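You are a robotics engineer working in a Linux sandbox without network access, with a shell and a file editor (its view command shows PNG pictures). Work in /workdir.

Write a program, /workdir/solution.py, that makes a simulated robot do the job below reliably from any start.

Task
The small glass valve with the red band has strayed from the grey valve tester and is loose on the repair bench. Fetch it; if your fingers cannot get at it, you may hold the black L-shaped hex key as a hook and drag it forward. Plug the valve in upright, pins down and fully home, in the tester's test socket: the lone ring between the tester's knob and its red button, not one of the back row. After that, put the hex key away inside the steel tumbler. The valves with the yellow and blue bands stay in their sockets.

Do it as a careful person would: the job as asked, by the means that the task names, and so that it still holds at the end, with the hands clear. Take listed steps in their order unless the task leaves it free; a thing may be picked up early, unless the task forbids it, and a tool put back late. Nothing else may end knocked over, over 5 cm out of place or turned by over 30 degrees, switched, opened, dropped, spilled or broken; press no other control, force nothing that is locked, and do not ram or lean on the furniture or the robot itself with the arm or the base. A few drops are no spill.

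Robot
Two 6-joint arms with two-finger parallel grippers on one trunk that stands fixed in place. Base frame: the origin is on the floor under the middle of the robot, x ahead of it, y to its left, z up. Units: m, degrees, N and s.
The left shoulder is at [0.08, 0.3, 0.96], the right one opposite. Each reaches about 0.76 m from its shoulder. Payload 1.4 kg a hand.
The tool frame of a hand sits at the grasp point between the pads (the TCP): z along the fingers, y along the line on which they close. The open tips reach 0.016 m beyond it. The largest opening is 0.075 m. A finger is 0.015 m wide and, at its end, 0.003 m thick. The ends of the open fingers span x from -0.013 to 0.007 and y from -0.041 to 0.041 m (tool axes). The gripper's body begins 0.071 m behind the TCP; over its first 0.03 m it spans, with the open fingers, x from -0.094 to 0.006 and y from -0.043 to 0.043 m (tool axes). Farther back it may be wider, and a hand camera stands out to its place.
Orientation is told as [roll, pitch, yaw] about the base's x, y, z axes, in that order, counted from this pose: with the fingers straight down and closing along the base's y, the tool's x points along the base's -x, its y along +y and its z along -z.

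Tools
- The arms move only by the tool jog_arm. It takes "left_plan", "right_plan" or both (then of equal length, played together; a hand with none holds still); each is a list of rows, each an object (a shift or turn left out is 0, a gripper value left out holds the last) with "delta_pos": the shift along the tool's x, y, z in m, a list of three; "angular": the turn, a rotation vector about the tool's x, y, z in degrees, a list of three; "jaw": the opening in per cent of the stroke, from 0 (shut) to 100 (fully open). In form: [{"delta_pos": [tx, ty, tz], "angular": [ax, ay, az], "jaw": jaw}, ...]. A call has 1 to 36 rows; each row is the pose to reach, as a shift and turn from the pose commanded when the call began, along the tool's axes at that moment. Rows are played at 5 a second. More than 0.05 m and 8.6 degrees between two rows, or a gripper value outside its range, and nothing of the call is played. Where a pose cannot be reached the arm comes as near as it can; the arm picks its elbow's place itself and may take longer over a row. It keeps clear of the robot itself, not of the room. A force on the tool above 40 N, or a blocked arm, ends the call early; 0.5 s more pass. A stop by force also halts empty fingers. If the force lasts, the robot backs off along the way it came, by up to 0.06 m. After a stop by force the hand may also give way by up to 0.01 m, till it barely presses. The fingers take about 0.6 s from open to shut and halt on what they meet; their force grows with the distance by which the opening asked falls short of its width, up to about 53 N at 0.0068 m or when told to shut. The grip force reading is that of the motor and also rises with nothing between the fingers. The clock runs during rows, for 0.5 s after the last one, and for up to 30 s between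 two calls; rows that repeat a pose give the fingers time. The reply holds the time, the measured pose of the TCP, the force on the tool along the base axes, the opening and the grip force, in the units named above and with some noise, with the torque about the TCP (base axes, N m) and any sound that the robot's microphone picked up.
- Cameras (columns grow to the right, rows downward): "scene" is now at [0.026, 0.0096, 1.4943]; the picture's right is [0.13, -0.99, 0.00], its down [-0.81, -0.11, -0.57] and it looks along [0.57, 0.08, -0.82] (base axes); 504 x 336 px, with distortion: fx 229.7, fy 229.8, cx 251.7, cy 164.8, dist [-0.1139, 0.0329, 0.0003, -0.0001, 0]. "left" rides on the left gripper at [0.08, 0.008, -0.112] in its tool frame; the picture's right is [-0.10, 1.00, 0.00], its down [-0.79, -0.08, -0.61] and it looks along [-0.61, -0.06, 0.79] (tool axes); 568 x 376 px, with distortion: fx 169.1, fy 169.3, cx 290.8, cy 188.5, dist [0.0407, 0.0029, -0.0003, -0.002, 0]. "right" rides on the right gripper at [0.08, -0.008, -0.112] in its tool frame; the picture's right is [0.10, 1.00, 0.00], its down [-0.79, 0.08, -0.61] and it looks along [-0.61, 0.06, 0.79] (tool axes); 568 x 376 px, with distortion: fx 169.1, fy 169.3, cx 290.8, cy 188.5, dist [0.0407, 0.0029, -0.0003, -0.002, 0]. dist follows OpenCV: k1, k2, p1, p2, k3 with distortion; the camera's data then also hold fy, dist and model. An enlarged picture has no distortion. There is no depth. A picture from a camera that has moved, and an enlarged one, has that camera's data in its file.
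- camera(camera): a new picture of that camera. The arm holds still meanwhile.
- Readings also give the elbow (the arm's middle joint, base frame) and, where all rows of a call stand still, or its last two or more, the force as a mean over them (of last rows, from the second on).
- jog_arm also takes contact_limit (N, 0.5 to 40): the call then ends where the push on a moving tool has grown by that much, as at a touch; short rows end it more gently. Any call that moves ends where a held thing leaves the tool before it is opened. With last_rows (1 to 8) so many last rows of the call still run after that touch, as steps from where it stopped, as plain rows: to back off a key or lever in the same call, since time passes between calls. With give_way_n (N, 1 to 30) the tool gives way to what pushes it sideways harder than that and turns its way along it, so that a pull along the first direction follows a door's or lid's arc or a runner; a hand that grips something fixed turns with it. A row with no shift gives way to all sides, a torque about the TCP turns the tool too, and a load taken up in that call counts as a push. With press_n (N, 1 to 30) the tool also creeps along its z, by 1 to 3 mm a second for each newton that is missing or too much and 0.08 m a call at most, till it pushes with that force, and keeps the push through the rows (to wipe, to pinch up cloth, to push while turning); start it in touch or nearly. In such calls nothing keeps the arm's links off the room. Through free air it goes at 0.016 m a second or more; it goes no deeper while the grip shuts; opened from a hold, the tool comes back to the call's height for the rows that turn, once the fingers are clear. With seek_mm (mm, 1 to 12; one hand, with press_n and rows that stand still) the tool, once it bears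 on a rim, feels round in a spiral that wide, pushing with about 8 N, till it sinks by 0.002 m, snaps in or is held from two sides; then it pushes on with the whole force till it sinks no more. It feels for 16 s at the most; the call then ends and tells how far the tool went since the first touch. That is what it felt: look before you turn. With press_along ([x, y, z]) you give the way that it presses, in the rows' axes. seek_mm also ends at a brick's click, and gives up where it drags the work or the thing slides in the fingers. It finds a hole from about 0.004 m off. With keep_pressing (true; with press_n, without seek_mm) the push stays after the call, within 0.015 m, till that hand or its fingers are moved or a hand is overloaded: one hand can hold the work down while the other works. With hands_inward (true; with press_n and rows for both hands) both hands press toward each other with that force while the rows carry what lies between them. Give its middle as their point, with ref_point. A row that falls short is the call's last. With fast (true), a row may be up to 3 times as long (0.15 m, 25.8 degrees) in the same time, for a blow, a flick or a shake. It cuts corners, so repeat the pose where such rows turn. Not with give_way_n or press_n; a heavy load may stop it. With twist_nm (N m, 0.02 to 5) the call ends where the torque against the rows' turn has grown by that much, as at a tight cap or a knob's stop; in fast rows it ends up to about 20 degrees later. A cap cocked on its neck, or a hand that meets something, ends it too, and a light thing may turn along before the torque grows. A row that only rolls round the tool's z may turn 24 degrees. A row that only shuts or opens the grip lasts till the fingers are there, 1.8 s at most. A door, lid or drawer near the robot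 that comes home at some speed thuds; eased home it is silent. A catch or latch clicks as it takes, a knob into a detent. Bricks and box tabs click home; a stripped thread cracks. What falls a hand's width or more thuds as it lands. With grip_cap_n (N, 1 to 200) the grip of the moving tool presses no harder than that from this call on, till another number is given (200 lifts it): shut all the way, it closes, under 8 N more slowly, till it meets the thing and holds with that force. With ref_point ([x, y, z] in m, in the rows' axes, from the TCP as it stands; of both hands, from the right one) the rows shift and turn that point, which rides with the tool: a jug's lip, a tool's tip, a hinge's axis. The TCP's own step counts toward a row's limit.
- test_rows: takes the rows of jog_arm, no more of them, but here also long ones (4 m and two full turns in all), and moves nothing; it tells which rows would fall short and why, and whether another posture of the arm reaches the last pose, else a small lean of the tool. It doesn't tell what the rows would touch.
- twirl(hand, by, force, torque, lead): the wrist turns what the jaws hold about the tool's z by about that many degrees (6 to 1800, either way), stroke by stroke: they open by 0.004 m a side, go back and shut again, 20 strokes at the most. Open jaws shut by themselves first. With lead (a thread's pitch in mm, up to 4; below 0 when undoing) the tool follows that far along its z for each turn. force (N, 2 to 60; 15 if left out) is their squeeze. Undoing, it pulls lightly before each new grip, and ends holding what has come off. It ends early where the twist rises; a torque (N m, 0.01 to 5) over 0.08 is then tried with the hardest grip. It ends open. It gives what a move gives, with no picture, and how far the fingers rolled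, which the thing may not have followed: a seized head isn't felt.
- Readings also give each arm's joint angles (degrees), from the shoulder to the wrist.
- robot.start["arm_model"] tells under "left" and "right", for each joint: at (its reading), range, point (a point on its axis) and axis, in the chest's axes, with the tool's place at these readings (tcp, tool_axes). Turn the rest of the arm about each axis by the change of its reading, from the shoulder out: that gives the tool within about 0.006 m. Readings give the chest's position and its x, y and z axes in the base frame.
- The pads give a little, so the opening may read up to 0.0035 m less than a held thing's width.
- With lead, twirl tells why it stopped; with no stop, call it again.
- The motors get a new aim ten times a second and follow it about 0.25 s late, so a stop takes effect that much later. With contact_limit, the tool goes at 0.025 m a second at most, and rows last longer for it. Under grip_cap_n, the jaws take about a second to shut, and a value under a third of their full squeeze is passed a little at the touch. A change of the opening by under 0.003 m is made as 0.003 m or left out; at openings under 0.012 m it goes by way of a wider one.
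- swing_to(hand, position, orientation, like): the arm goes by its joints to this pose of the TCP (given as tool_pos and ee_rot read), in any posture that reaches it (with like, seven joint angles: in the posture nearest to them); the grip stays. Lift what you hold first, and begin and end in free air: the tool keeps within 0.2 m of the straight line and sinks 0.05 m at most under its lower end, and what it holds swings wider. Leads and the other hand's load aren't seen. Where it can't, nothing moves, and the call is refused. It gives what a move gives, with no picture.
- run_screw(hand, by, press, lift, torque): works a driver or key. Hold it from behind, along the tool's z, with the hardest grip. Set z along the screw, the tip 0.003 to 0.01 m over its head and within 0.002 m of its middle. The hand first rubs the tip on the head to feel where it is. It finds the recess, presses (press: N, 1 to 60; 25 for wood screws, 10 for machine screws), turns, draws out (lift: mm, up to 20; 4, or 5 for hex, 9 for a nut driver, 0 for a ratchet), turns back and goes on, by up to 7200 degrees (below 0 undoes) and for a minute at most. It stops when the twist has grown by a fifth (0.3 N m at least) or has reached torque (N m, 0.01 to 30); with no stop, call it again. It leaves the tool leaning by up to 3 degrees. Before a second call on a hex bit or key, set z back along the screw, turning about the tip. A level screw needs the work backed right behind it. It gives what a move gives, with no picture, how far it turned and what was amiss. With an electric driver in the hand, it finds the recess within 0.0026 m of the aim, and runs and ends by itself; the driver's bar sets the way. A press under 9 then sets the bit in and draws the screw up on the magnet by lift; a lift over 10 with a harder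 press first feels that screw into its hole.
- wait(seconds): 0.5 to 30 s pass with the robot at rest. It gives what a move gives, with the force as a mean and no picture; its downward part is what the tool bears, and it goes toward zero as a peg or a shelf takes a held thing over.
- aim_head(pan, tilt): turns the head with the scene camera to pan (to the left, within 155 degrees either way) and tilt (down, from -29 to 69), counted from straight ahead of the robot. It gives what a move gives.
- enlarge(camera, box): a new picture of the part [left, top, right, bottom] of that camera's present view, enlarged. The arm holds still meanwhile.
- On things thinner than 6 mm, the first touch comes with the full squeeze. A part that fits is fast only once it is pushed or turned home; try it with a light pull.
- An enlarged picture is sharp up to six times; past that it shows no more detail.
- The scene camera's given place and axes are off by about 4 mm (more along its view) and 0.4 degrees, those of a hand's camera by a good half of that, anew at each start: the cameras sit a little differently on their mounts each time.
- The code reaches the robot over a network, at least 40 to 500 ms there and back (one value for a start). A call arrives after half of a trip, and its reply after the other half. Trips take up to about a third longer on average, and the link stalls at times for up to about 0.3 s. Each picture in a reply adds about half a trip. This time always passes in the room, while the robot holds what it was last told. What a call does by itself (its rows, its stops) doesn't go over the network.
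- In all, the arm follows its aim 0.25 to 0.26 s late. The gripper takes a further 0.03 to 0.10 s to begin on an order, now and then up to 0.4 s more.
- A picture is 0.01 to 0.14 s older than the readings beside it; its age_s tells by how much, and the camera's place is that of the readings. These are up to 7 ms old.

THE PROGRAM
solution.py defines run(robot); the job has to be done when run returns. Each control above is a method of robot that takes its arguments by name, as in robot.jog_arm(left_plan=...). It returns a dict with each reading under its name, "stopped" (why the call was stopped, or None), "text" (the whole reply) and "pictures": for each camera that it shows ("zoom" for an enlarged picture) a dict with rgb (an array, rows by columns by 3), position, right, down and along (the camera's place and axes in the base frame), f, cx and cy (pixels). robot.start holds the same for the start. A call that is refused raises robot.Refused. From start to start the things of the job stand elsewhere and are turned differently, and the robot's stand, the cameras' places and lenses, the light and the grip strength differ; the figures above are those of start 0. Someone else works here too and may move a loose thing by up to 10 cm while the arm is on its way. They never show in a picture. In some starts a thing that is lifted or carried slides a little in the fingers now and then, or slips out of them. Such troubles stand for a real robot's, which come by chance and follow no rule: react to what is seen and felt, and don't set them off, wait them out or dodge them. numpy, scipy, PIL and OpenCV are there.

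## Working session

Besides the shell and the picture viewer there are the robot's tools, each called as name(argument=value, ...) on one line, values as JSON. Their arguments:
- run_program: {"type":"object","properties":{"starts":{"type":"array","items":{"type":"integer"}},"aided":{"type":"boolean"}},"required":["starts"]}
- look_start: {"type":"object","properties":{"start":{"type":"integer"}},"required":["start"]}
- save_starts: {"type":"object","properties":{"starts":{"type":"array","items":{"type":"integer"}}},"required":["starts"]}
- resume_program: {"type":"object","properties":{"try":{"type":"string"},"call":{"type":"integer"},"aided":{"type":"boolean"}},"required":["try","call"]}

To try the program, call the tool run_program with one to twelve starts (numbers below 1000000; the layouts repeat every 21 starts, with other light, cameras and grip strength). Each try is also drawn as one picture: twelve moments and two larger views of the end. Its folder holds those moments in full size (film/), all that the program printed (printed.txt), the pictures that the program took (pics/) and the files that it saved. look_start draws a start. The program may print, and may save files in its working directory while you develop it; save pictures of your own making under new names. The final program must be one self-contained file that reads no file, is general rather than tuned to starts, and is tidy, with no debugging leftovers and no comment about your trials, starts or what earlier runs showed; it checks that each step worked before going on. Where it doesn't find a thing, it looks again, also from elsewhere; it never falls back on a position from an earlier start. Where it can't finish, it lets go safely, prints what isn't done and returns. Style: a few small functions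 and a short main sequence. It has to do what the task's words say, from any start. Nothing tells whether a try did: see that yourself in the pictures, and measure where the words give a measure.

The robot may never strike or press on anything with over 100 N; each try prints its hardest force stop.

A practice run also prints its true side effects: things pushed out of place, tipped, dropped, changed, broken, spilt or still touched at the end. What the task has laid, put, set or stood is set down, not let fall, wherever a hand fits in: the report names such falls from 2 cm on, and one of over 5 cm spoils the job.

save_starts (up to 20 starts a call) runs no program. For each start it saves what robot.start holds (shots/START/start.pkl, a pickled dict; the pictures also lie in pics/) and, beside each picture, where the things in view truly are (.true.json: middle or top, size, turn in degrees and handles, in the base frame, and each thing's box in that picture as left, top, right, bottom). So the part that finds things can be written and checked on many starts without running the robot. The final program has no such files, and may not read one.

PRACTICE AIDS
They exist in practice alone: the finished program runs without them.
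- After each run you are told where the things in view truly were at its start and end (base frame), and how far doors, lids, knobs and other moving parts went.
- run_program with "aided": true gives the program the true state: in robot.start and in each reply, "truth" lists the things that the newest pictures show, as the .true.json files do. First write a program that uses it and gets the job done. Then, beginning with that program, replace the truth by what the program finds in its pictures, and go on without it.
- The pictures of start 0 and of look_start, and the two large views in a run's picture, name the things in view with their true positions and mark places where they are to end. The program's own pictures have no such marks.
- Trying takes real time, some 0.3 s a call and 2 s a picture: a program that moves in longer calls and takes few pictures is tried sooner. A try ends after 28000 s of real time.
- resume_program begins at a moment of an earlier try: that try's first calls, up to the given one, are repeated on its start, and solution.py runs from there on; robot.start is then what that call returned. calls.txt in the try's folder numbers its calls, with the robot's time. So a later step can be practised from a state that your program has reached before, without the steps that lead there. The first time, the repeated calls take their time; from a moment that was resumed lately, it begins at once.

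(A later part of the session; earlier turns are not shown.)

```bash
cd /workdir; cat src/g_job.py
```

```text
# ---------------------------------------------------------------- the robot at the bench

def park(arm):
    """Fold the arm up, out of the scene camera's view."""
    side, pan = (1 if arm.side == "left" else -1), arm.robot.start["head pan, tilt"][0]
    joints = np.array([arm.chain.leftward * side * max(side * pan + 60, 30), -30, 120, 30, 90, 0])
    if np.abs(joints - arm.commanded).max() > 1:
        travel(arm, joints)


def find_tester(robot):
    """The tester's pose in the base frame."""
    camera, (pan, tilt) = Camera(robot, "scene", camera_pose), robot.start["head pan, tilt"]
    for turn, nod in ((0, 0), (15, -8), (-15, -8), (45, 0), (-45, 0)):
        if turn:
            robot.aim_head(pan=pan + turn, tilt=tilt + nod)
        rough = guess_tester(camera.look())
        if rough is not None:
            tester = locate_tester(camera.zoom(place(rough, 0.05 * X), 0.46), rough)
            if tester is not None:
                return tester
    raise Trouble("the tester is not in sight")


def calibrate(arm):
    """Learn the arm's errors from several views of the tester."""
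    joints, good = lookouts(arm), 0
    marks = np.array([middle for middle, _ in MARKS.values()])
    for lookout in spread_out(joints[in_sight(arm, joints, marks).sum(-1) >= 4], 14):
        travel(arm, lookout)
        arm.look()
        good += arm.marks_seen >= 4
        if good == 6:
            arm.calibrated = True
            return
    arm.forget_errors()
    raise Trouble(f"the {arm.side} hand's camera does not find the tester")


class Workplace:
    """The calibrated arms, the scene camera and the tumbler that stands in the way."""

    def __init__(self, robot):
        self.robot, arms = robot, [Arm(robot, side) for side in ("left", "right")]
        for arm in arms:
            arm.go(arm.chain.solve(pose(shift=0.16 * Z) @ arm.tool(), arm.joints)[0])
            park(arm)
        base = inverse(find_tester(robot))
        self.scene = Camera(robot, "scene", lambda picture: base @ camera_pose(picture))
        for arm in arms:
            arm.base = base
        self.arms = [arm for arm in arms if len(lookouts(arm)) > 50]
        self.fittings, self.close_up, self.doubted = list(FITTINGS), None, []
        self.tumbler = self.find("tumbler", spot_tumbler)

    def blocks(self):
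        tumbler = block(self.tumbler[:2, 3], (0, 0), TUMBLER_RADIUS, TUMBLER_RIM, TUMBLER_BORE)
        return [*self.fittings, tumbler]

    def get_ready(self, arm):
        for other in self.arms:
            if other is not arm:
                park(other)
        if not arm.calibrated:
            calibrate(arm)

    def scene_views(self):
        for arm in self.arms:
            park(arm)
        self.scene.look()
        for y in (0.24, -0.14, 0.44, -0.36):
            yield self.scene, self.scene.zoom(np.array([0, y, BENCH]), 0.52)

    def hand_views(self):
        for arm in self.arms:
            self.get_ready(arm)
            for lookout in survey(arm, 12):
                travel(arm, lookout)
                yield arm.camera, arm.look()

    def find(self, name, spot):
        """Where a thing is. Places where no hand could get it are passed over for one search."""
        for views in (self.scene_views(), self.hand_views()):
            for camera, view in views:
                at = spot(camera, view)
                if at is not None and all(size(at[:3, 3] - p) > 0.015 for p in self.doubted):
                    self.close_up = camera.close_up
                    return at
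        self.doubted.clear()
        raise Trouble(f"the {name} is nowhere to be seen")


# ---------------------------------------------------------------- picking up and putting down

HOVER = 0.05                        # the hand takes its last look from this far over its goal


def check_grip(arm):
    if not arm.thing.width[0] < arm.opening < arm.thing.width[1]:
        raise Trouble(f"the {arm.thing.name} is not in the fingers")


def grasp(arm, thing, tool, hold):
    joints = arm.reach(tool)
    over = arm.column(joints, HOVER)[-1]
    if size(gap(arm.tool(), tool)[:3]) > HOVER + 0.03:
        travel(arm, over)
    arm.go(over)
    if place(tool, finger_points(0)[0])[:, 2].min() < BENCH + 0.001:
        arm.touch(joints)
    else:
        arm.settle(joints - 2 * SHOULDER_DOWN)
        arm.lower(joints)
    arm.set_jaws(0)
    off = gap(np.eye(4), inverse(tool) @ arm.tool())       # the jaws themselves centre the thing
    arm.thing, arm.hold = thing, hold @ pose(off[4] * Y, off[:3] * [1, 0, 1])
    check_grip(arm)


def release(arm):
    gape, arm.thing = arm.thing.gape, None
    arm.set_jaws(gape)
    arm.rise(0.07)


def put_down(work, arm, places):
    joints = arm.reach(best_tool(arm, arm.thing, places, arm.hold, work.blocks()))
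    travel(arm, arm.column(joints, 0.03)[-1], work.blocks(), low=arm.thing is KEY)
    arm.touch(joints)
    release(arm)


def pick_up(work, arm, thing, planned, hold):
    """Take a last look and lift the thing. If it has moved meanwhile, return its new pose."""
    arm.set_jaws(thing.gape)
    tool = best_tool(arm, thing, thing.starts(planned), hold, work.blocks())
    travel(arm, arm.column(arm.reach(tool), HOVER)[-1])
    arm.look()
    seen = thing.confirm(arm, planned)
    at = work.find(thing.name, thing.spot) if seen is None else seen
    if size(place(at, thing.body) - place(planned, thing.body)).max() > 0.012:
        return at
    work.get_ready(arm)
    try:
        grasp(arm, thing, best_tool(arm, thing, thing.starts(at), hold, work.blocks()), hold)
    except Trouble:
        thing.holds.shun(hold, 2.5)
        if seen is None:
            work.doubted.append(at[:3, 3])
        raise
    arm.rise(0.03)
    check_grip(arm)
    return None


def fetch(work, thing, targets):
    """Get a thing into a hand that can take it to one of the targets; returns that arm."""
    at = None
    for _ in range(10):
        at = work.find(thing.name, thing.spot) if at is None else at
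        try:
            arm, hold, rest = plan(work.arms, thing, at, targets, work.blocks(), work.close_up)
        except Trouble:
            work.doubted.append(at[:3, 3])
            raise
        was_calibrated = arm.calibrated
        work.get_ready(arm)
        if was_calibrated:
            at = pick_up(work, arm, thing, at, hold)
        if arm.thing and rest is None:
            return arm
        if arm.thing:
            put_down(work, arm, Choices.only(rest))
    raise Trouble(f"the {thing.name} could not be picked up")


# ---------------------------------------------------------------- the job

def measure_valve(work, arm, expected, doubt):
    """The valve's pose at the socket, from the hand's camera and the scene camera together."""
    arm.look()
    work.scene.look()
    views = [arm.correct(arm.camera.zoom(0.02 * Z, 0.15)), work.scene.zoom(0.02 * Z, 0.15)]
    valve, shares = trace_band([on_socket(view) for view in views], expected, doubt)
    if shares.max() < 0.5:
        raise Trouble("the valve is not seen at the socket")
    return valve


def line_up(work, arm):
    """Hold the valve upright just over the socket; returns the tool's pose for it to be home."""
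    for _ in range(4):
        home = best_tool(arm, VALVE, Choices.only(SEATED), arm.hold, work.blocks())
        arm.settle(arm.reach(pose(shift=0.02 * Z) @ home))
        check_grip(arm)
        upright, expected = home @ inverse(arm.hold), arm.held()
        valve = measure_valve(work, arm, expected, [1, 3, 0.01, 0.004, 0.002, 0.004])
        arm.hold = inverse(valve) @ arm.tool()
        if size(place(valve, VALVE.body) - place(expected, VALVE.body)).max() < 0.0025:
            break
    return upright @ arm.hold


def push_home(arm, home):
    """Set the valve on the socket and push ever harder, till it has snapped in; then once more."""
    arm.sounds = ""
    outward = unit((home[:3, 3] - arm.shoulder()) * [1, 1, 0])      # a sinking hand drifts inward
    arm.touch(arm.reach(pose(shift=0.007 * Z + 0.001 * outward) @ home))
    if arm.held()[2, 3] < -0.002:   # it sank unresisted, so the pins have yet to find their holes
        arm.settle(arm.reach(pose(shift=0.002 * Z) @ home))
    for force in (14, 20, 25, 30, 36):
        arm.push(arm.reach(home), force)
        if "snap" in arm.sounds:
            arm.push(arm.reach(home), force)
            break
    arm.relax()
    return "snap" in arm.sounds


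def plug_valve(work):
    arm = fetch(work, VALVE, Choices.only(SEATED))
    over = best_tool(arm, VALVE, Choices.only(pose(shift=0.025 * Z)), arm.hold, work.blocks())
    travel(arm, arm.reach(over), work.blocks())
    for _ in range(6):
        home = line_up(work, arm)
        if push_home(arm, home):
            break
        arm.lift(3)
    else:
        raise Trouble("the valve does not snap into the socket")
    seated = home @ inverse(arm.hold)
    release(arm)
    valve = measure_valve(work, arm, seated, [2, 2, 0.01, 0.0005, 0.0005, 0.004])
    if valve[2, 3] > SEATED[2, 3] + 0.003:
        raise Trouble("the valve does not sit fully home")
    work.fittings.append(block((0, 0), radius=0.013, top=0.062))


def tumbler_has_moved(work):
    """Look at the tumbler once more; it is taken to be where it was unless it shows elsewhere."""
    work.scene.look()
    known, seen = work.tumbler, spot_tumbler(work.scene, work.scene.zoom(work.tumbler[:3, 3], 0.45))
    work.tumbler = known if seen is None else seen
    return size(gap(known, work.tumbler)[:3]) > 0.008


def upend(work, arm):
    """Turn the key on end low over the bench, away from its edge, before it is raised."""
    spots = grid([-0.105], np.arange(-0.2, 0.3, 0.05), [BENCH + 0.032])
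    spots = spots[clearance(spots[:, None], work.blocks()) > 0.05]
    places = on_end(spots, -5 * size(spots - place(arm.held(), KEY_BODY).mean(0)))
    tool = best_tool(arm, KEY, places, arm.hold, work.blocks())
    travel(arm, arm.reach(tool), work.blocks(), low=True)


def check_hang(arm):
    """The key must not have turned in the fingers. It is looked at from three heights, so that
    nothing in the background is mistaken for it."""
    turn, roll, along, aside = grid(range(-20, 91, 5), [-60, 0, 60], np.linspace(-0.008, 0.008, 21),
                                    np.linspace(-0.003, 0.003, 9)).T
    keys = (pivot(0.012 * Z, np.outer(-turn, Y), np.outer(aside, Y)) @ inverse(arm.hold)
            @ pose(np.outer(roll, Z), np.outer(along, Z)))
    scores = np.where((np.abs(turn) < 10) & (roll == 0), 0.1, 0)
    for _ in range(3):
        arm.camera.look()
        view = arm.camera.zoom(place(arm.held(), KEY_BODY).mean(0), 0.2)
        scores += key_edges(view, arm.tool() @ keys) / 3
        arm.rise(0.02)
    if abs(turn[np.argmax(scores)]) >= 10 or roll[np.argmax(scores)]:
        raise Trouble("the key has turned in the fingers")


def check_stowed(work):
    work.tumbler = work.find("tumbler", spot_tumbler)
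    if not key_on_rim(work.close_up, work.tumbler):
        raise Trouble("the key is not seen in the tumbler")


def stow_key(work):
    work.tumbler = work.find("tumbler", spot_tumbler)
    arm = fetch(work, KEY, inside(work.tumbler))
    upend(work, arm)
    check_hang(arm)
    for _ in range(4):
        joints = arm.reach(best_tool(arm, KEY, inside(work.tumbler), arm.hold, work.blocks()))
        travel(arm, joints - 12 * SHOULDER_DOWN, work.blocks())
        arm.settle(joints - 12 * SHOULDER_DOWN)
        check_grip(arm)
        if tumbler_has_moved(work):
            continue
        arm.lower(joints)
        if not tumbler_has_moved(work):
            break
        arm.lift(12)
    else:
        raise Trouble("the tumbler does not stay in place")
    check_grip(arm)
    release(arm)
    check_stowed(work)


def let_go(work):
    """Set down what a hand still holds and take the hands out of the way."""
    for arm in work.arms:
        if arm.thing:
            arm.thing.holds.shun(arm.hold, 0.7)
            with suppress(Trouble):
                check_grip(arm)
                put_down(work, arm, arm.thing.rests)
        if arm.thing:
            release(arm)
        park(arm)


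def persist(step, work):
    for _ in range(12):
        try:
            let_go(work)
            return step(work)
        except (Trouble, work.robot.Refused) as trouble:
            print(f"A try went wrong: {trouble}.")
    let_go(work)
    raise Trouble("every try went wrong")


def run(robot):
    steps = {plug_valve: "plugging the valve in", stow_key: "putting the key away"}
    try:
        work = Workplace(robot)
        for step in list(steps):
            persist(step, work)
            del steps[step]
    except (Trouble, robot.Refused) as trouble:
        print(f"Not done: {' and '.join(steps.values())}, as {trouble}.")
```

```bash
cd /workdir; dev/build.sh && cp solution.py dev/sol049.py && wc -l solution.py && grep -n -i -E "spy|pickle|open\(|truth|start [0-9]|trial|TODO|debug" solution.py; awk 'length>100' solution.py | wc -l; python3 -m pyflakes solution.py 2>&1 | head; cat src/a_geom.py src/b_view.py
```

```text
1506 solution.py
0
python3.13: No module named pyflakes
"""Plug the stray valve into the tester's test socket, then put the hex key in the tumbler.

Places are given in the tester's frame: the origin is on the panel in the middle of the test
socket, x points to the tester's back, y to its left and z up. Units: m, degrees, N.
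"""
from contextlib import suppress
from dataclasses import dataclass
from functools import partial

import cv2
import numpy as np
from scipy.ndimage import grey_closing, map_coordinates
from scipy.spatial.transform import Rotation

X, Y, Z = np.eye(3)
BENCH = -0.070                      # the bench top lies this far under the tester's panel
STROKE = 0.075                      # the jaws' largest opening


class Trouble(Exception):
    """A step did not work."""


# ---------------------------------------------------------------- geometry

def pose(turn=(0, 0, 0), shift=(0, 0, 0)):
    """4x4 transforms from rotation vectors and shifts; both may be stacked."""
    turn, shift = np.broadcast_arrays(np.radians(turn), np.asarray(shift, float))
    out = np.zeros(turn.shape[:-1] + (4, 4))
    matrices = Rotation.from_rotvec(turn.reshape(-1, 3).copy()).as_matrix()
    out[..., :3, :3] = matrices.reshape(turn.shape + (3,))
    out[..., :3, 3], out[..., 3, 3] = shift, 1
    return out


def frame(axes, origin):
    """The transform with these three axes and this origin."""
    return pose(Rotation.from_matrix(np.transpose(axes)).as_rotvec(degrees=True), origin)


def inverse(transform):
    return np.linalg.inv(transform)


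def place(transform, points):
    """A point, or rows of points, carried by a transform or by each of a stack of them."""
    if points.ndim == 1:
        return place(transform, points[None])[..., 0, :]
    return points @ np.swapaxes(transform[..., :3, :3], -1, -2) + transform[..., None, :3, 3]


def gap(start, end):
    """Shift and rotation vector, along the outer axes, from one pose to another."""
    turn = end[..., :3, :3] @ np.swapaxes(start[..., :3, :3], -1, -2)
    vectors = Rotation.from_matrix(turn.reshape(-1, 3, 3)).as_rotvec(degrees=True)
    return np.concatenate([end[..., :3, 3] - start[..., :3, 3],
                           vectors.reshape(turn.shape[:-1])], -1)


def size(vectors):
    return np.linalg.norm(vectors, axis=-1)


def unit(vectors):
    return vectors / (size(vectors)[..., None] + 1e-12)


def about(axis, angles):
    return pose(np.multiply.outer(angles, axis))


def pivot(point, turn, shift=0):
    """A turn about a point, then a shift."""
    return pose(turn, point + shift) @ pose(shift=-point)


FINGERS_DOWN = about(Y, 180)


def pointing(position, heading, lean, roll=0):
    """Tool pose whose fingers lean from straight down toward a heading."""
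    return (pose(shift=position) @ about(Z, heading) @ about(-Y, lean) @ FINGERS_DOWN
            @ about(Z, roll))


def bearing(vector):
    return np.degrees(np.arctan2(vector[..., 1], vector[..., 0]))


def circle(count):
    angles = np.arange(count) * 2 * np.pi / count
    return np.c_[np.cos(angles), np.sin(angles), np.zeros(count)]


def grid(*values):
    """Every combination of the values, one to a row."""
    return np.stack(np.meshgrid(*values, indexing="ij"), -1).reshape(-1, len(values))


def linearised(function, values):
    """A function's flattened result, and its derivatives; it has to take stacked values."""
    results = function(values + 1e-5 * np.eye(len(values) + 1, len(values), -1))
    results = results.reshape(len(results), -1)
    return results[0], (results[1:] - results[0]).T / 1e-5


def estimate(model, measured, noise, mean, spread):
    """The likeliest values, given a prior (mean, covariance) and model(values) = measured.
    Returns them with their covariance and the worst misfit in standard deviations."""
    values, measured, noise = mean, np.ravel(measured), np.ravel(noise)
    for _ in range(4):
        expected, rates = linearised(model, values)
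        gain = np.linalg.solve(rates @ spread @ rates.T + np.diag(noise ** 2), rates @ spread).T
        values = mean + gain @ (measured - expected + rates @ (values - mean))
    misfits = np.r_[(measured - expected) / noise, (values - mean) / np.sqrt(np.diag(spread))]
    return values, spread - gain @ rates @ spread, np.abs(misfits).max()


# ---------------------------------------------------------------- pictures

RED = np.float32([1, -1.5, 0.5])


def blurred(image, pixels):
    return cv2.GaussianBlur(image, (0, 0), pixels)


def camera_pose(picture):
    return frame([picture["right"], picture["down"], picture["along"]], picture["position"])


@dataclass
class View:
    """A picture with the pose of its camera."""
    picture: dict
    pose: np.ndarray

    def __post_init__(self):
        p = self.picture
        self.rgb = p["rgb"].astype(np.float32)
        self.eye = self.pose[:3, 3]
        self.lens = np.array([[p["f"], 0, p["cx"]], [0, p.get("fy", p["f"]), p["cy"]], [0, 0, 1]])
        self.distortion = np.array(p.get("dist", np.zeros(5)), float)

    def project(self, points, camera=None):
        """Pixels of points; those behind the camera land far outside the picture."""
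        camera = self.pose if camera is None else camera
        local = place(inverse(camera), np.atleast_2d(points))
        flat = np.clip(local[..., :2] / np.maximum(local[..., 2:], 1e-6), -2.5, 2.5)
        k1, k2, p1, p2, _ = self.distortion
        r2, tangential = (flat ** 2).sum(-1, keepdims=True), np.array([p2, p1])
        flat = flat * (1 + k1 * r2 + k2 * r2 ** 2 + 2 * (flat @ tangential)[..., None])
        return (flat + r2 * tangential) * np.diag(self.lens)[:2] + self.lens[:2, 2]

    def on_level(self, pixels, height):
        """Where the rays through the pixels meet a level plane."""
        pixels = np.array(pixels, float).reshape(-1, 1, 2)
        flat = cv2.undistortPoints(pixels, self.lens, self.distortion)[:, 0]
        rays = np.c_[flat, np.ones(len(flat))] @ self.pose[:3, :3].T
        return self.eye + rays * ((height - self.eye[2]) / rays[:, 2:])

    def shows(self, pixels):
        return ((pixels > 3) & (pixels < np.array(self.rgb.shape[1::-1]) - 4)).all(-1)

    def brightness(self):
        return np.log(self.rgb[..., 0] + 15)

    def redness(self, blur=0.5):
        """About 1 on red things, about 0 on grey and on brown ones."""
        return np.log(blurred(self.rgb, blur) + 5) @ RED

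    def warmth(self, blur):
        """About 0.6 more on the wooden bench than on grey things."""
        return np.log(blurred(self.rgb, blur) + 4) @ np.float32([1, 0, -1])

    def scale(self, point):
        """Pixels to the metre at a point."""
        return self.lens[0, 0] / size(point - self.eye)

    def at(self, image, points):
        """Values of an image of this view where it shows these points; nan where it doesn't."""
        pixels = self.project(points.reshape(-1, 3))
        values = map_coordinates(image, pixels.T[::-1], order=1, cval=np.nan)
        return values.reshape(points.shape[:-1])


class Camera:
    """One of the robot's cameras; locate(picture) tells where it truly was."""

    def __init__(self, robot, name, locate):
        self.robot, self.name, self.locate = robot, name, locate
        self.whole = self.close_up = None

    def look(self):
        picture = self.robot.camera(camera=self.name)["pictures"][self.name]
        self.whole = View(picture, self.locate(picture))
        return self.whole

    def zoom(self, point, width):
        """A new picture, from where the last look was taken, of about this width round a point."""
        whole = View(self.whole.picture, self.locate(self.whole.picture))
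        full = np.array(whole.rgb.shape[1::-1])
        half = full / 2 * np.clip(width * whole.scale(point) / full[0], 1 / 6, 0.8)
        middle = np.clip(whole.project(point)[0], half, full - half)
        box = np.r_[middle - half, middle + half].tolist()
        picture = self.robot.enlarge(camera=self.name, box=box)["pictures"]["zoom"]
        self.close_up = View(picture, self.locate(picture))
        return self.close_up


def sample(image, pixels):
    """Values of an image at pixels (m x n x 2)."""
    return cv2.remap(image, pixels.astype(np.float32), None, cv2.INTER_CUBIC)


def slopes(image, blur=0.8):
    smooth = blurred(image, blur)
    return np.stack([cv2.Scharr(smooth, -1, 1, 0), cv2.Scharr(smooth, -1, 0, 1)], -1) / 32


def blobs(mask):
    """Middles and areas of the patches in a mask."""
    _, _, stats, middles = cv2.connectedComponentsWithStats(mask.astype(np.uint8))
    return middles[1:], stats[1:, cv2.CC_STAT_AREA]


def outline_in(view, points, tangents, camera=None):
    """Pixels, normals toward the bright side, and weights of an outline's points."""
    pixels = view.project(points, camera)
    along = view.project(points + 1e-4 * tangents, camera) - pixels
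    length = size(along) + 1e-12
    return pixels, along[..., ::-1] * [1, -1] / length[..., None], length / length.sum()


def edge_fit(view, pixels, normals, scale):
    """Near 1 where an edge, whichever side is the brighter, runs across these normals."""
    found = np.stack([sample(slopes(np.log(view.rgb[..., colour] + 10), 0.0004 * scale), pixels)
                      for colour in (0, 2)])
    across, strength = ((found * normals).sum(-1) ** 2).sum(0), (found ** 2).sum((0, -1))
    return (2 * across - strength) / (strength + (60 / scale) ** 2)


def match_outline(slope, pixels, normals, weights, reach):
    """The shift that lays an outline on the picture's edges, and the share of it that fits."""
    shift, pixels = np.zeros(2), pixels - 0.6 * normals   # blur makes bright things look larger
    for span, step in ((reach, max(1, reach / 60)), (2, 0.25), (0.25, 0.0625)):
        steps = np.arange(-span, span + 1e-6, step)
        shifts = shift + grid(steps, steps)
        found = sample(slope, pixels + shifts[:, None])
        strength, across = size(found), (found * normals).sum(-1)
        best = np.argmax((across * np.abs(across) / (strength + 0.02) ** 1.5) @ weights)
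        shift = shifts[best]
    return shift, ((across[best] > 0.8 * strength[best]) & (strength[best] > 0.03)) @ weights


# ---------------------------------------------------------------- the tester

def disc(radius):
    return radius * circle(24), circle(24)


def oblong(half_x, half_y):
    normals = np.repeat([X, Y, -X, -Y], 8, axis=0)
    along = np.cross(Z, normals) * np.tile(np.linspace(-0.85, 0.85, 8), 4)[:, None]
    return (normals + along) * [half_x, half_y, 0], normals


# A mark is its middle and its outlines: (shape, height of its near edge, of its far edge,
# +1 if bright inside or -1 if dark).
RING = [(disc(0.0117), 0.002, 0.003, 1), (disc(0.0093), 0.003, 0.0025, -1)]
MARKS = {"meter": ([0.105, -0.0995, 0], [(oblong(0.026, 0.0423), 0.0057, 0.002, 1)]),
         "button": ([-0.005, -0.09, 0], [(disc(0.0087), 0.0054, 0.0067, 1)]),
         "knob": ([0, 0.095, 0], [(disc(0.0087), 0.0183, 0.0194, 1)]),
         "socket": ([0, 0, 0], RING),
         "spare": ([0.115, 0.12, 0], RING)}


def mark_outline(name, eye):
    middle, outlines = MARKS[name]
    points, tangents = [], []
    for (edge, normals), near, far, sign in outlines:
        facing = ((eye - middle - edge) * normals).sum(1) > 0
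        points.append(middle + edge + np.outer(np.where(facing, near, far), Z))
        tangents.append(sign * np.cross(Z, normals))
    return np.vstack(points), np.vstack(tangents)


def follow_marks(view, names, camera, mean, spread):
    """Correct an estimate (mean, covariance), mark by mark, so that the marks fall where the view
    shows them; camera(values) is the camera's pose. Also returns how many were seen."""
    slope, values, doubt, seen, worst = slopes(view.brightness()), mean, spread, {}, 0

    def pixels_of(points):
        return lambda values: view.project(points, camera(values))

    for name in names:
        at = camera(values)
        points, tangents = mark_outline(name, at[:3, 3])
        middle = points.mean(0)
        pixel, rates = linearised(pixels_of(middle), values)
        if not view.shows(pixel) or unit(at[:3, 3] - middle)[2] < 0.3:  # a flat view misleads
            continue
        reach = min(80, 3 + 3 * np.sqrt(np.linalg.eigvalsh(rates @ doubt @ rates.T)[1]))
        shift, share = match_outline(slope, *outline_in(view, points, tangents, at), reach)
        if share > 0.7:
            noise = 0.3 + 0.0002 * view.lens[0, 0] / size(middle - at[:3, 3])
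            seen[name] = middle, pixel + shift, [noise] * 2
            middles, pixels, noises = map(np.array, zip(*seen.values()))
            values, doubt, worst = estimate(pixels_of(middles), pixels, noises, mean, spread)
    return (values, doubt, len(seen)) if worst < 4 else (mean, spread, 0)


def register(view, camera, mean, spread):
    """Follow the marks from each of them in turn, since the first may be mistaken for another
    thing, and keep the estimate that most of them agree with."""
    orders = [np.roll(2 * list(MARKS), -first) for first in range(len(MARKS))]
    return max((follow_marks(view, names, camera, mean, spread) for names in orders),
               key=lambda result: result[2])


def guess_tester(view):
    """Rough pose of the tester: a red button with a bright meter and knob on a dark panel."""
    spots, areas = blobs(view.redness() > 0.4)
    spots = spots[(areas > 2) & (areas < 120)]
    if not len(spots):
        return None
    meter = grid([0.09, 0.105, 0.12], [-0.13, -0.1, -0.07], [0])
    panel = np.r_[grid([-0.04, 0.04], [-0.21, -0.14, -0.04, 0.04, 0.13], [0]),
                  grid([0.08, 0.13], [-0.19, -0.17, -0.03], [0])]
    probes = np.r_[meter, [[0, 0.095, 0.019]], panel]
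    buttons = np.vstack([view.on_level(spots, z) for z in np.arange(0.75, 1.05, 0.02)])
    poses = (pose(shift=buttons)[:, None] @ about(Z, np.arange(-120, 120, 2))
             @ pose(shift=[0.005, 0.09, -0.006])).reshape(-1, 4, 4)
    light = view.at(view.brightness(), place(poses, probes))
    scores = light[:, :9].mean(1) + 0.5 * light[:, 9] - 1.5 * np.maximum(light[:, 10:], 3.5).mean(1)
    scores = np.nan_to_num(scores - light[:, 10:].std(1), nan=-99)
    return poses[np.argmax(scores)]


def locate_tester(view, rough):
    """The tester's pose from its marks, or None if they are not there."""
    def camera(values):
        return pose(values[..., :1] * Z, values[..., 1:]) @ inverse(rough) @ view.pose

    values, _, seen = register(view, camera, np.zeros(4), np.diag([2, 0.01, 0.01, 0.015]) ** 2)
    return view.pose @ inverse(camera(values)) if seen >= 4 else None
```

```bash
cd /workdir; cat src/c_arm.py src/f_things.py
```

```text
# ---------------------------------------------------------------- the arms

SHOULDER_DOWN = np.eye(6)[1]        # this joint alone lowers the hand nearly straight


class Chain:
    """An arm's kinematics as its readings tell them, in the base frame."""
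    JOINTS = [0, 1, 3, 4, 5, 6]     # the third of the seven readings is that of a fixed joint
    USUAL = [0, 40, 80, 30, 90, 0]

    def __init__(self, start, side):
        model, chest = start["arm_model"][side], np.array(start["chest position"])
        self.home, limits, points, axes = (np.array(model[key], float)[self.JOINTS]
                                           for key in ("at", "range", "point", "axis"))
        self.low, self.high = limits.T
        self.points, self.axes = points + chest, axes / size(axes)[:, None]
        self.tool = frame(model["tool_axes"], model["tcp"] + chest)
        self.twists = np.zeros((6, 4, 4))
        self.twists[:, :3, :3] = np.cross(np.eye(3), self.axes[:, None])
        self.twists[:, :3, 3] = np.cross(self.points, self.axes)
        self.leftward = np.sign(axes[0, 2])

    def links(self, joints):
        """How each link is displaced from where it was at the start."""
        angles = np.radians(joints - self.home)[..., None, None]
        twists = self.twists
        links = np.eye(4) + np.sin(angles) * twists + (1 - np.cos(angles)) * (twists @ twists)
        for joint in range(1, 6):
            links[..., joint, :, :] = links[..., joint - 1, :, :] @ links[..., joint, :, :]
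        return links

    def forward(self, joints):
        return self.links(joints)[..., 5, :, :] @ self.tool

    def solve(self, goals, seed=None):
        """Joint angles for one or many tool poses, and whether they reach them."""
        joints = np.zeros(goals.shape[:-2] + (6,)) + (self.USUAL if seed is None else seed)
        if seed is None:
            joints[..., 0] = self.leftward * bearing(goals[..., :3, 3] - self.points[0])
        for _ in range(25):
            links = self.links(joints)
            at = links[..., 5, :, :] @ self.tool
            error = gap(at, goals) * np.repeat([1000, 3], 3)
            if np.abs(error).max(initial=0) < 0.01:
                break
            axes = (links[..., :3, :3] @ self.axes[..., None])[..., 0]
            levers = at[..., None, :3, 3] - place(links, self.points[:, None])[..., 0, :]
            rates = np.concatenate([np.radians(1000 * np.cross(axes, levers)), 3 * axes], -1)
            normal = rates @ np.swapaxes(rates, -1, -2) + 0.02 * np.eye(6)
            step = np.linalg.solve(normal, rates @ error[..., None])[..., 0]
            step *= 25 / np.maximum(np.abs(step).max(-1, keepdims=True), 25)
            joints = np.clip(joints + step, self.low + [0, 0, 20, 0, 0, 0], self.high)
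        return joints, size(error) < 0.5

    def leeway(self, joints):
        """Degrees to the nearest joint limit; a nearly straight elbow counts as one."""
        return np.minimum(joints - self.low - [0, 0, 25, 0, 0, 0], self.high - joints).min(-1)


class Arm:
    """One arm, with an estimate of how its true pose differs from its readings."""
    # Joint offsets, turn and shift of the shoulder, turn and shift of the camera on its mount.
    DOUBT = np.r_[[4] * 6, [1.5] * 3, [0.02] * 3, [0.25] * 3, [0.0025] * 3]
    DRIFT = np.r_[[0.05] * 6, [0.02] * 3, [0.0003] * 3, [0] * 6]
    STIFFNESS = np.array([80, 80, 80, 10, 10, 10])      # N m / rad
    WIGGLE = np.outer(np.linspace(2, 0, 16) * (-1) ** np.arange(16), [0.3, 1, -1, -0.7, 0.45, 0.4])

    def __init__(self, robot, side):
        self.robot, self.side, self.chain = robot, side, Chain(robot.start, side)
        self.forget_errors()
        self.base, self.calibrated, self.marks_seen, self.sounds = np.eye(4), False, 0, ""
        self.camera = Camera(robot, side, lambda picture: self.camera_at(picture, self.errors))
        self.mount = inverse(self.chain.tool) @ camera_pose(robot.start["pictures"][side])
        self.thing, self.hold = None, None          # what it holds, and the tool's pose on that
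        self.read(robot.start)
        self.commanded = self.joints

    def read(self, reply):
        def reading(name):
            return np.array(reply[f"{self.side}_{name}"])

        turn = Rotation.from_euler("xyz", reading("ee_rot"), degrees=True).as_rotvec(degrees=True)
        told = pose(turn, reading("tool_pos")) @ FINGERS_DOWN
        self.joints = self.chain.solve(told, reading("joint angles")[Chain.JOINTS])[0]
        self.opening, self.stopped = float(reading("gripper_width")), reply["stopped"]
        self.sounds += f" {reply.get('heard', '')}"

    @property
    def load(self):
        """Points of what it holds, in the tool's frame."""
        return place(inverse(self.hold), self.thing.body) if self.thing else np.zeros((0, 3))

    def held(self):
        """Pose of what it holds."""
        return self.tool() @ inverse(self.hold)

    def mounting(self, errors):
        return self.base @ pivot(self.chain.points[0], errors[..., 6:9], errors[..., 9:12])

    def shoulder(self):
        return place(self.base, self.chain.points[0])

    def tool(self, joints=None, errors=None):
        """True pose of the tool in the tester's frame."""
        joints = self.joints if joints is None else joints
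        errors = self.errors if errors is None else errors
        return self.mounting(errors) @ self.chain.forward(joints + errors[..., :6])

    def solve(self, goals, seed=None):
        """Readings at which the tool truly has these poses, and whether they can be reached."""
        joints, reached = self.chain.solve(inverse(self.mounting(self.errors)) @ goals, seed)
        joints = joints - self.errors[:6]
        return joints, reached & (self.chain.leeway(joints) > 0)

    def reach(self, goal, seed=None):
        joints, reached = self.solve(goal, seed)
        if not np.all(reached):
            raise Trouble(f"the {self.side} arm does not reach")
        return joints

    def rates(self, joints):
        """How far a degree of each joint moves the tool along x, y and z."""
        return linearised(lambda joints: self.tool(joints)[..., :3, 3], joints)[1]

    def column(self, joints, height):
        """Angles, 0.01 m apart, by which shoulder and elbow raise the tool straight up."""
        path = [joints]
        for _ in range(round(100 * height)):
            steps = np.linalg.pinv(self.rates(path[-1]) * [0, 1, 1, 0, 0, 0], 0.05)
            path.append(path[-1] + 0.01 * steps @ Z)

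    def camera_at(self, picture, errors):
        on_hand = inverse(self.chain.forward(self.joints)) @ camera_pose(picture)
        return self.tool(errors=errors) @ on_hand @ pose(errors[..., 12:15], errors[..., 15:])

    def forget_errors(self):
        self.errors, self.spread = np.zeros(18), np.diag(self.DOUBT ** 2)

    def correct(self, view):
        """Refine the estimate by the tester's marks in a fresh view; returns the view anew.
        While the estimate is still rough, only four or more marks together are trusted."""
        errors, spread, self.marks_seen = register(
            view, lambda errors: self.camera_at(view.picture, errors),
            self.errors, self.spread + np.diag(self.DRIFT ** 2))
        if self.calibrated or self.marks_seen >= 4:
            self.errors, self.spread = errors, spread
        return View(view.picture, self.camera.locate(view.picture))

    def correct_by(self, view, point, pixel, noise):
        """Refine the estimate by where a fresh view shows a known point."""
        self.errors, self.spread, _ = estimate(
            lambda errors: view.project(point, self.camera_at(view.picture, errors)),
            pixel, [noise] * 2, self.errors, self.spread + 4 * np.diag(self.DRIFT ** 2))

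    def look(self):
        return self.correct(self.camera.look())

    def play(self, path, jaw=None, pressing=False):
        """Command these joint angles one after the other. Only a press may end against a stop."""
        start, goals = self.chain.forward(self.commanded), self.chain.forward(np.array(path))
        steps = gap(np.eye(4), inverse(start) @ goals)
        rows = [{"delta_pos": step[:3].tolist(), "angular": step[3:].tolist()} for step in steps]
        if jaw is not None:
            rows[0]["jaw"] = 100 * min(jaw / STROKE, 1)
        self.read(self.robot.jog_arm(**{self.side + "_plan": rows}))
        self.commanded, stopped = path[-1], self.stopped
        if stopped:
            self.relax()
            if not pressing or "left the tool" in stopped:
                raise Trouble(f"the {self.side} arm stopped: {stopped}")

    def relax(self):
        """Aim at where the arm is, so that it presses on nothing."""
        self.commanded, goal = self.joints, self.chain.forward(self.joints)
        angles = Rotation.from_matrix((goal @ FINGERS_DOWN)[:3, :3]).as_euler("xyz", degrees=True)
        self.read(self.robot.swing_to(hand=self.side, like=np.insert(self.joints, 2, 0).tolist(),
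                                      position=goal[:3, 3].tolist(), orientation=angles.tolist()))

    def go(self, *stations, pace=0.04):
        """Move straight, joint-wise, through these angles, by about this distance a row."""
        path = [self.commanded]
        for station in stations:
            tools = self.chain.forward(np.linspace(path[-1], station, 9))
            steps = gap(tools[:-1], tools[1:])
            rows = 8 * max(size(steps[:, :3]).max() / pace, size(steps[:, 3:]).max() / 7)
            path += list(np.linspace(path[-1], station, int(rows + 0.99) + 1)[1:])
        path.append(path[-1])
        for first in range(1, len(path), 30):
            self.play(path[first:first + 30])

    def settle(self, joints):
        """Come to rest at these angles: a small, fading wiggle works the joints' friction off."""
        if np.abs(joints - self.commanded).max() > 1.5:
            self.go(joints, pace=0.012)
        self.play([joints, *(joints + self.WIGGLE)])

    def lower(self, joints):
        """From rest above these angles, go down to them by the shoulder alone."""
        self.go(joints + 0.4 * SHOULDER_DOWN, pace=0.008)
        for _ in range(2):
            short = joints[1] - self.joints[1]
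            if short > 0.3:
                self.play([self.commanded + short * SHOULDER_DOWN] * 2)

    def touch(self, joints):
        """Go down till the hand, or its load, bears lightly on what it meets near these angles."""
        self.settle(joints - 1.5 * SHOULDER_DOWN)
        self.go(joints + 1.1 * SHOULDER_DOWN, pace=0.006)
        for _ in range(4):
            height = self.tool()[2, 3]
            self.go(self.commanded + 0.6 * SHOULDER_DOWN, pace=0.006)
            if height - self.tool()[2, 3] < 0.002:
                break

    def push(self, joints, force):
        """Press straight down at these angles. The aim is moved by as much as each soft joint
        yields to the force, so that the hand stays as it is. The force swells and fades again."""
        yields = -np.degrees(np.degrees(Z @ self.rates(joints))) / self.STIFFNESS
        forces = np.interp(np.arange(25), [0, 9, 13, 23], [4, force, force, 4])
        self.play(joints + np.outer(forces, yields), pressing=True)

    def lift(self, degrees):
        self.go(self.commanded - degrees * SHOULDER_DOWN, pace=0.015)

    def rise(self, height):
        self.go(*self.column(self.joints, height), pace=0.015)

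    def set_jaws(self, opening):
        self.play([self.commanded] * 4, jaw=opening)




# ---------------------------------------------------------------- how the things are handled

@dataclass
class Thing:
    name: str
    spot: object                    # finds its pose in a view
    confirm: object                 # checks that pose from the hand, just before the grasp
    body: np.ndarray                # points that outline it
    spins: np.ndarray               # turns that leave it looking the same
    holds: Choices                  # tool poses in its frame
    final: np.ndarray               # which of the holds will do at its target
    rests: Choices                  # where it may be put down between two holds
    gape: float                     # the jaws' opening on the way to it
    width: tuple                    # between these readings the jaws hold it

    def starts(self, at):
        """Poses in which it may be gripped: the shutting jaws turn a lying valve into line."""
        skews = np.arange(-45, 46, 15) if self is VALVE and at[2, 2] < 0.5 else np.zeros(1)
        return Choices(pivot(place(at, VALVE_GRIP), np.outer(skews, Z)) @ at, -(skews / 30) ** 2)


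def on_bare_bench(height, flips):
    """Poses of a thing that lies, turned any way, on the strip of bench in front of the tester."""
    y, turn, flip = grid(np.arange(-0.15, 0.3, 0.1), np.arange(0, 360, 30), flips).T
    return lying(np.outer(y, Y) + [-0.11, 0, BENCH + height], turn, flip)


def the_valve():
    """Held from over its top it can be plugged in. The other holds serve to turn it round on the
    bench if it has fallen over."""
    leans = np.r_[grid(np.arange(25, 100, 4), [0]), grid([110, 125, 138, 150], [0]),
                  grid(np.arange(40, 111, 14), [180])]
    lean, roll = np.repeat(leans, 2, axis=0).T
    depth = np.tile([0, 0.009], len(leans))
    holds = pointing(VALVE_GRIP, 0, lean, roll) @ pose(shift=np.outer(-depth, Z))
    rests = np.r_[pose(shift=grid([-0.035, 0.045], [0.045, 0.13], [0])),
                  on_bare_bench(0.015, [0]) @ about(Y, -10) @ pose(shift=-0.033 * Z)]
    merits = -60 * depth - np.minimum(np.abs(lean - 45) / 25, 1.5) - roll / 180
    return Thing("valve", spot_valve, confirm_valve, body=np.array([0 * Z, 0.066 * Z]),
                 spins=about(Z, np.arange(0, 360, 6)), holds=Choices(holds, merits),
                 final=roll == 0, rests=Choices(rests, 1.5 * (rests[:, 2, 2] - 1)),
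                 gape=0.055, width=(0.015, 0.025))


def the_key():
    """Pinched near the tip of its long arm, with the fingers slanting toward the bend, it can be
    turned on end. Pinched elsewhere, it can at least be laid down in a better place."""
    pinches = np.r_[grid([KEY_LONG - 0.01], [0], [0], [0, 10, 20, 30]),
                    grid([0.02, KEY_LONG / 2, KEY_LONG - 0.02], [0], [0, 180], [-40, -20, 0]),
                    grid([0], [0.02], [90, 270], [-40, -20, 0])]
    along, across, heading, slant = np.repeat(pinches, 6, axis=0).T
    flip, tilt = np.tile(grid([0, 180], [-12, 0, 12]), (len(pinches), 1)).T
    hands = about(X, tilt) @ pointing([0, 0, 0], 0, -slant)
    corners = place(hands, finger_points(0)[0, [0, 2]])
    lowest = corners[np.arange(len(hands)), np.argmin(corners[..., 2], axis=1)]
    spots = pose(np.outer(heading, Z), np.c_[along, across, 0 * along]) @ about(X, flip)
    holds = inverse(lying([0, 0, 0], 0)) @ spots @ pose(shift=-KEY_HALF * Z - lowest) @ hands
    merits = -100 * across - np.abs(tilt) / 6
    rests = on_bare_bench(KEY_HALF, [0, 180]) @ pose(shift=-KEY_BODY.max(0) / 2)
    return Thing("key", spot_key, confirm_key, body=KEY_BODY, spins=np.eye(4)[None],
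                 holds=Choices(holds, merits), final=along > KEY_LONG - 0.015,
                 rests=Choices(rests, np.zeros(len(rests))), gape=0.021, width=(0.002, 0.008))


def on_end(spots, merits):
    """Poses of the key on end, turned any way, with its short arm at one of these spots."""
    spot, spin, tilt = grid(range(len(spots)), range(0, 360, 10), [-12, 0, 12]).T
    poses = pose(np.outer(spin, Z), spots[spot]) @ about(Y, tilt) @ pose(shift=-KEY_SHORT / 2 * Y)
    return Choices(poses, merits[spot] - np.abs(tilt) / 24)


def inside(tumbler):
    heights = np.array([0.005, 0.01, 0.015])
    return on_end(tumbler[:3, 3] * [1, 1, 0] + np.outer(TUMBLER_FLOOR + heights, Z), -200 * heights)


VALVE, KEY = the_valve(), the_key()
SEATED = pose(shift=-0.005 * Z)     # the valve, fully home in the test socket
```

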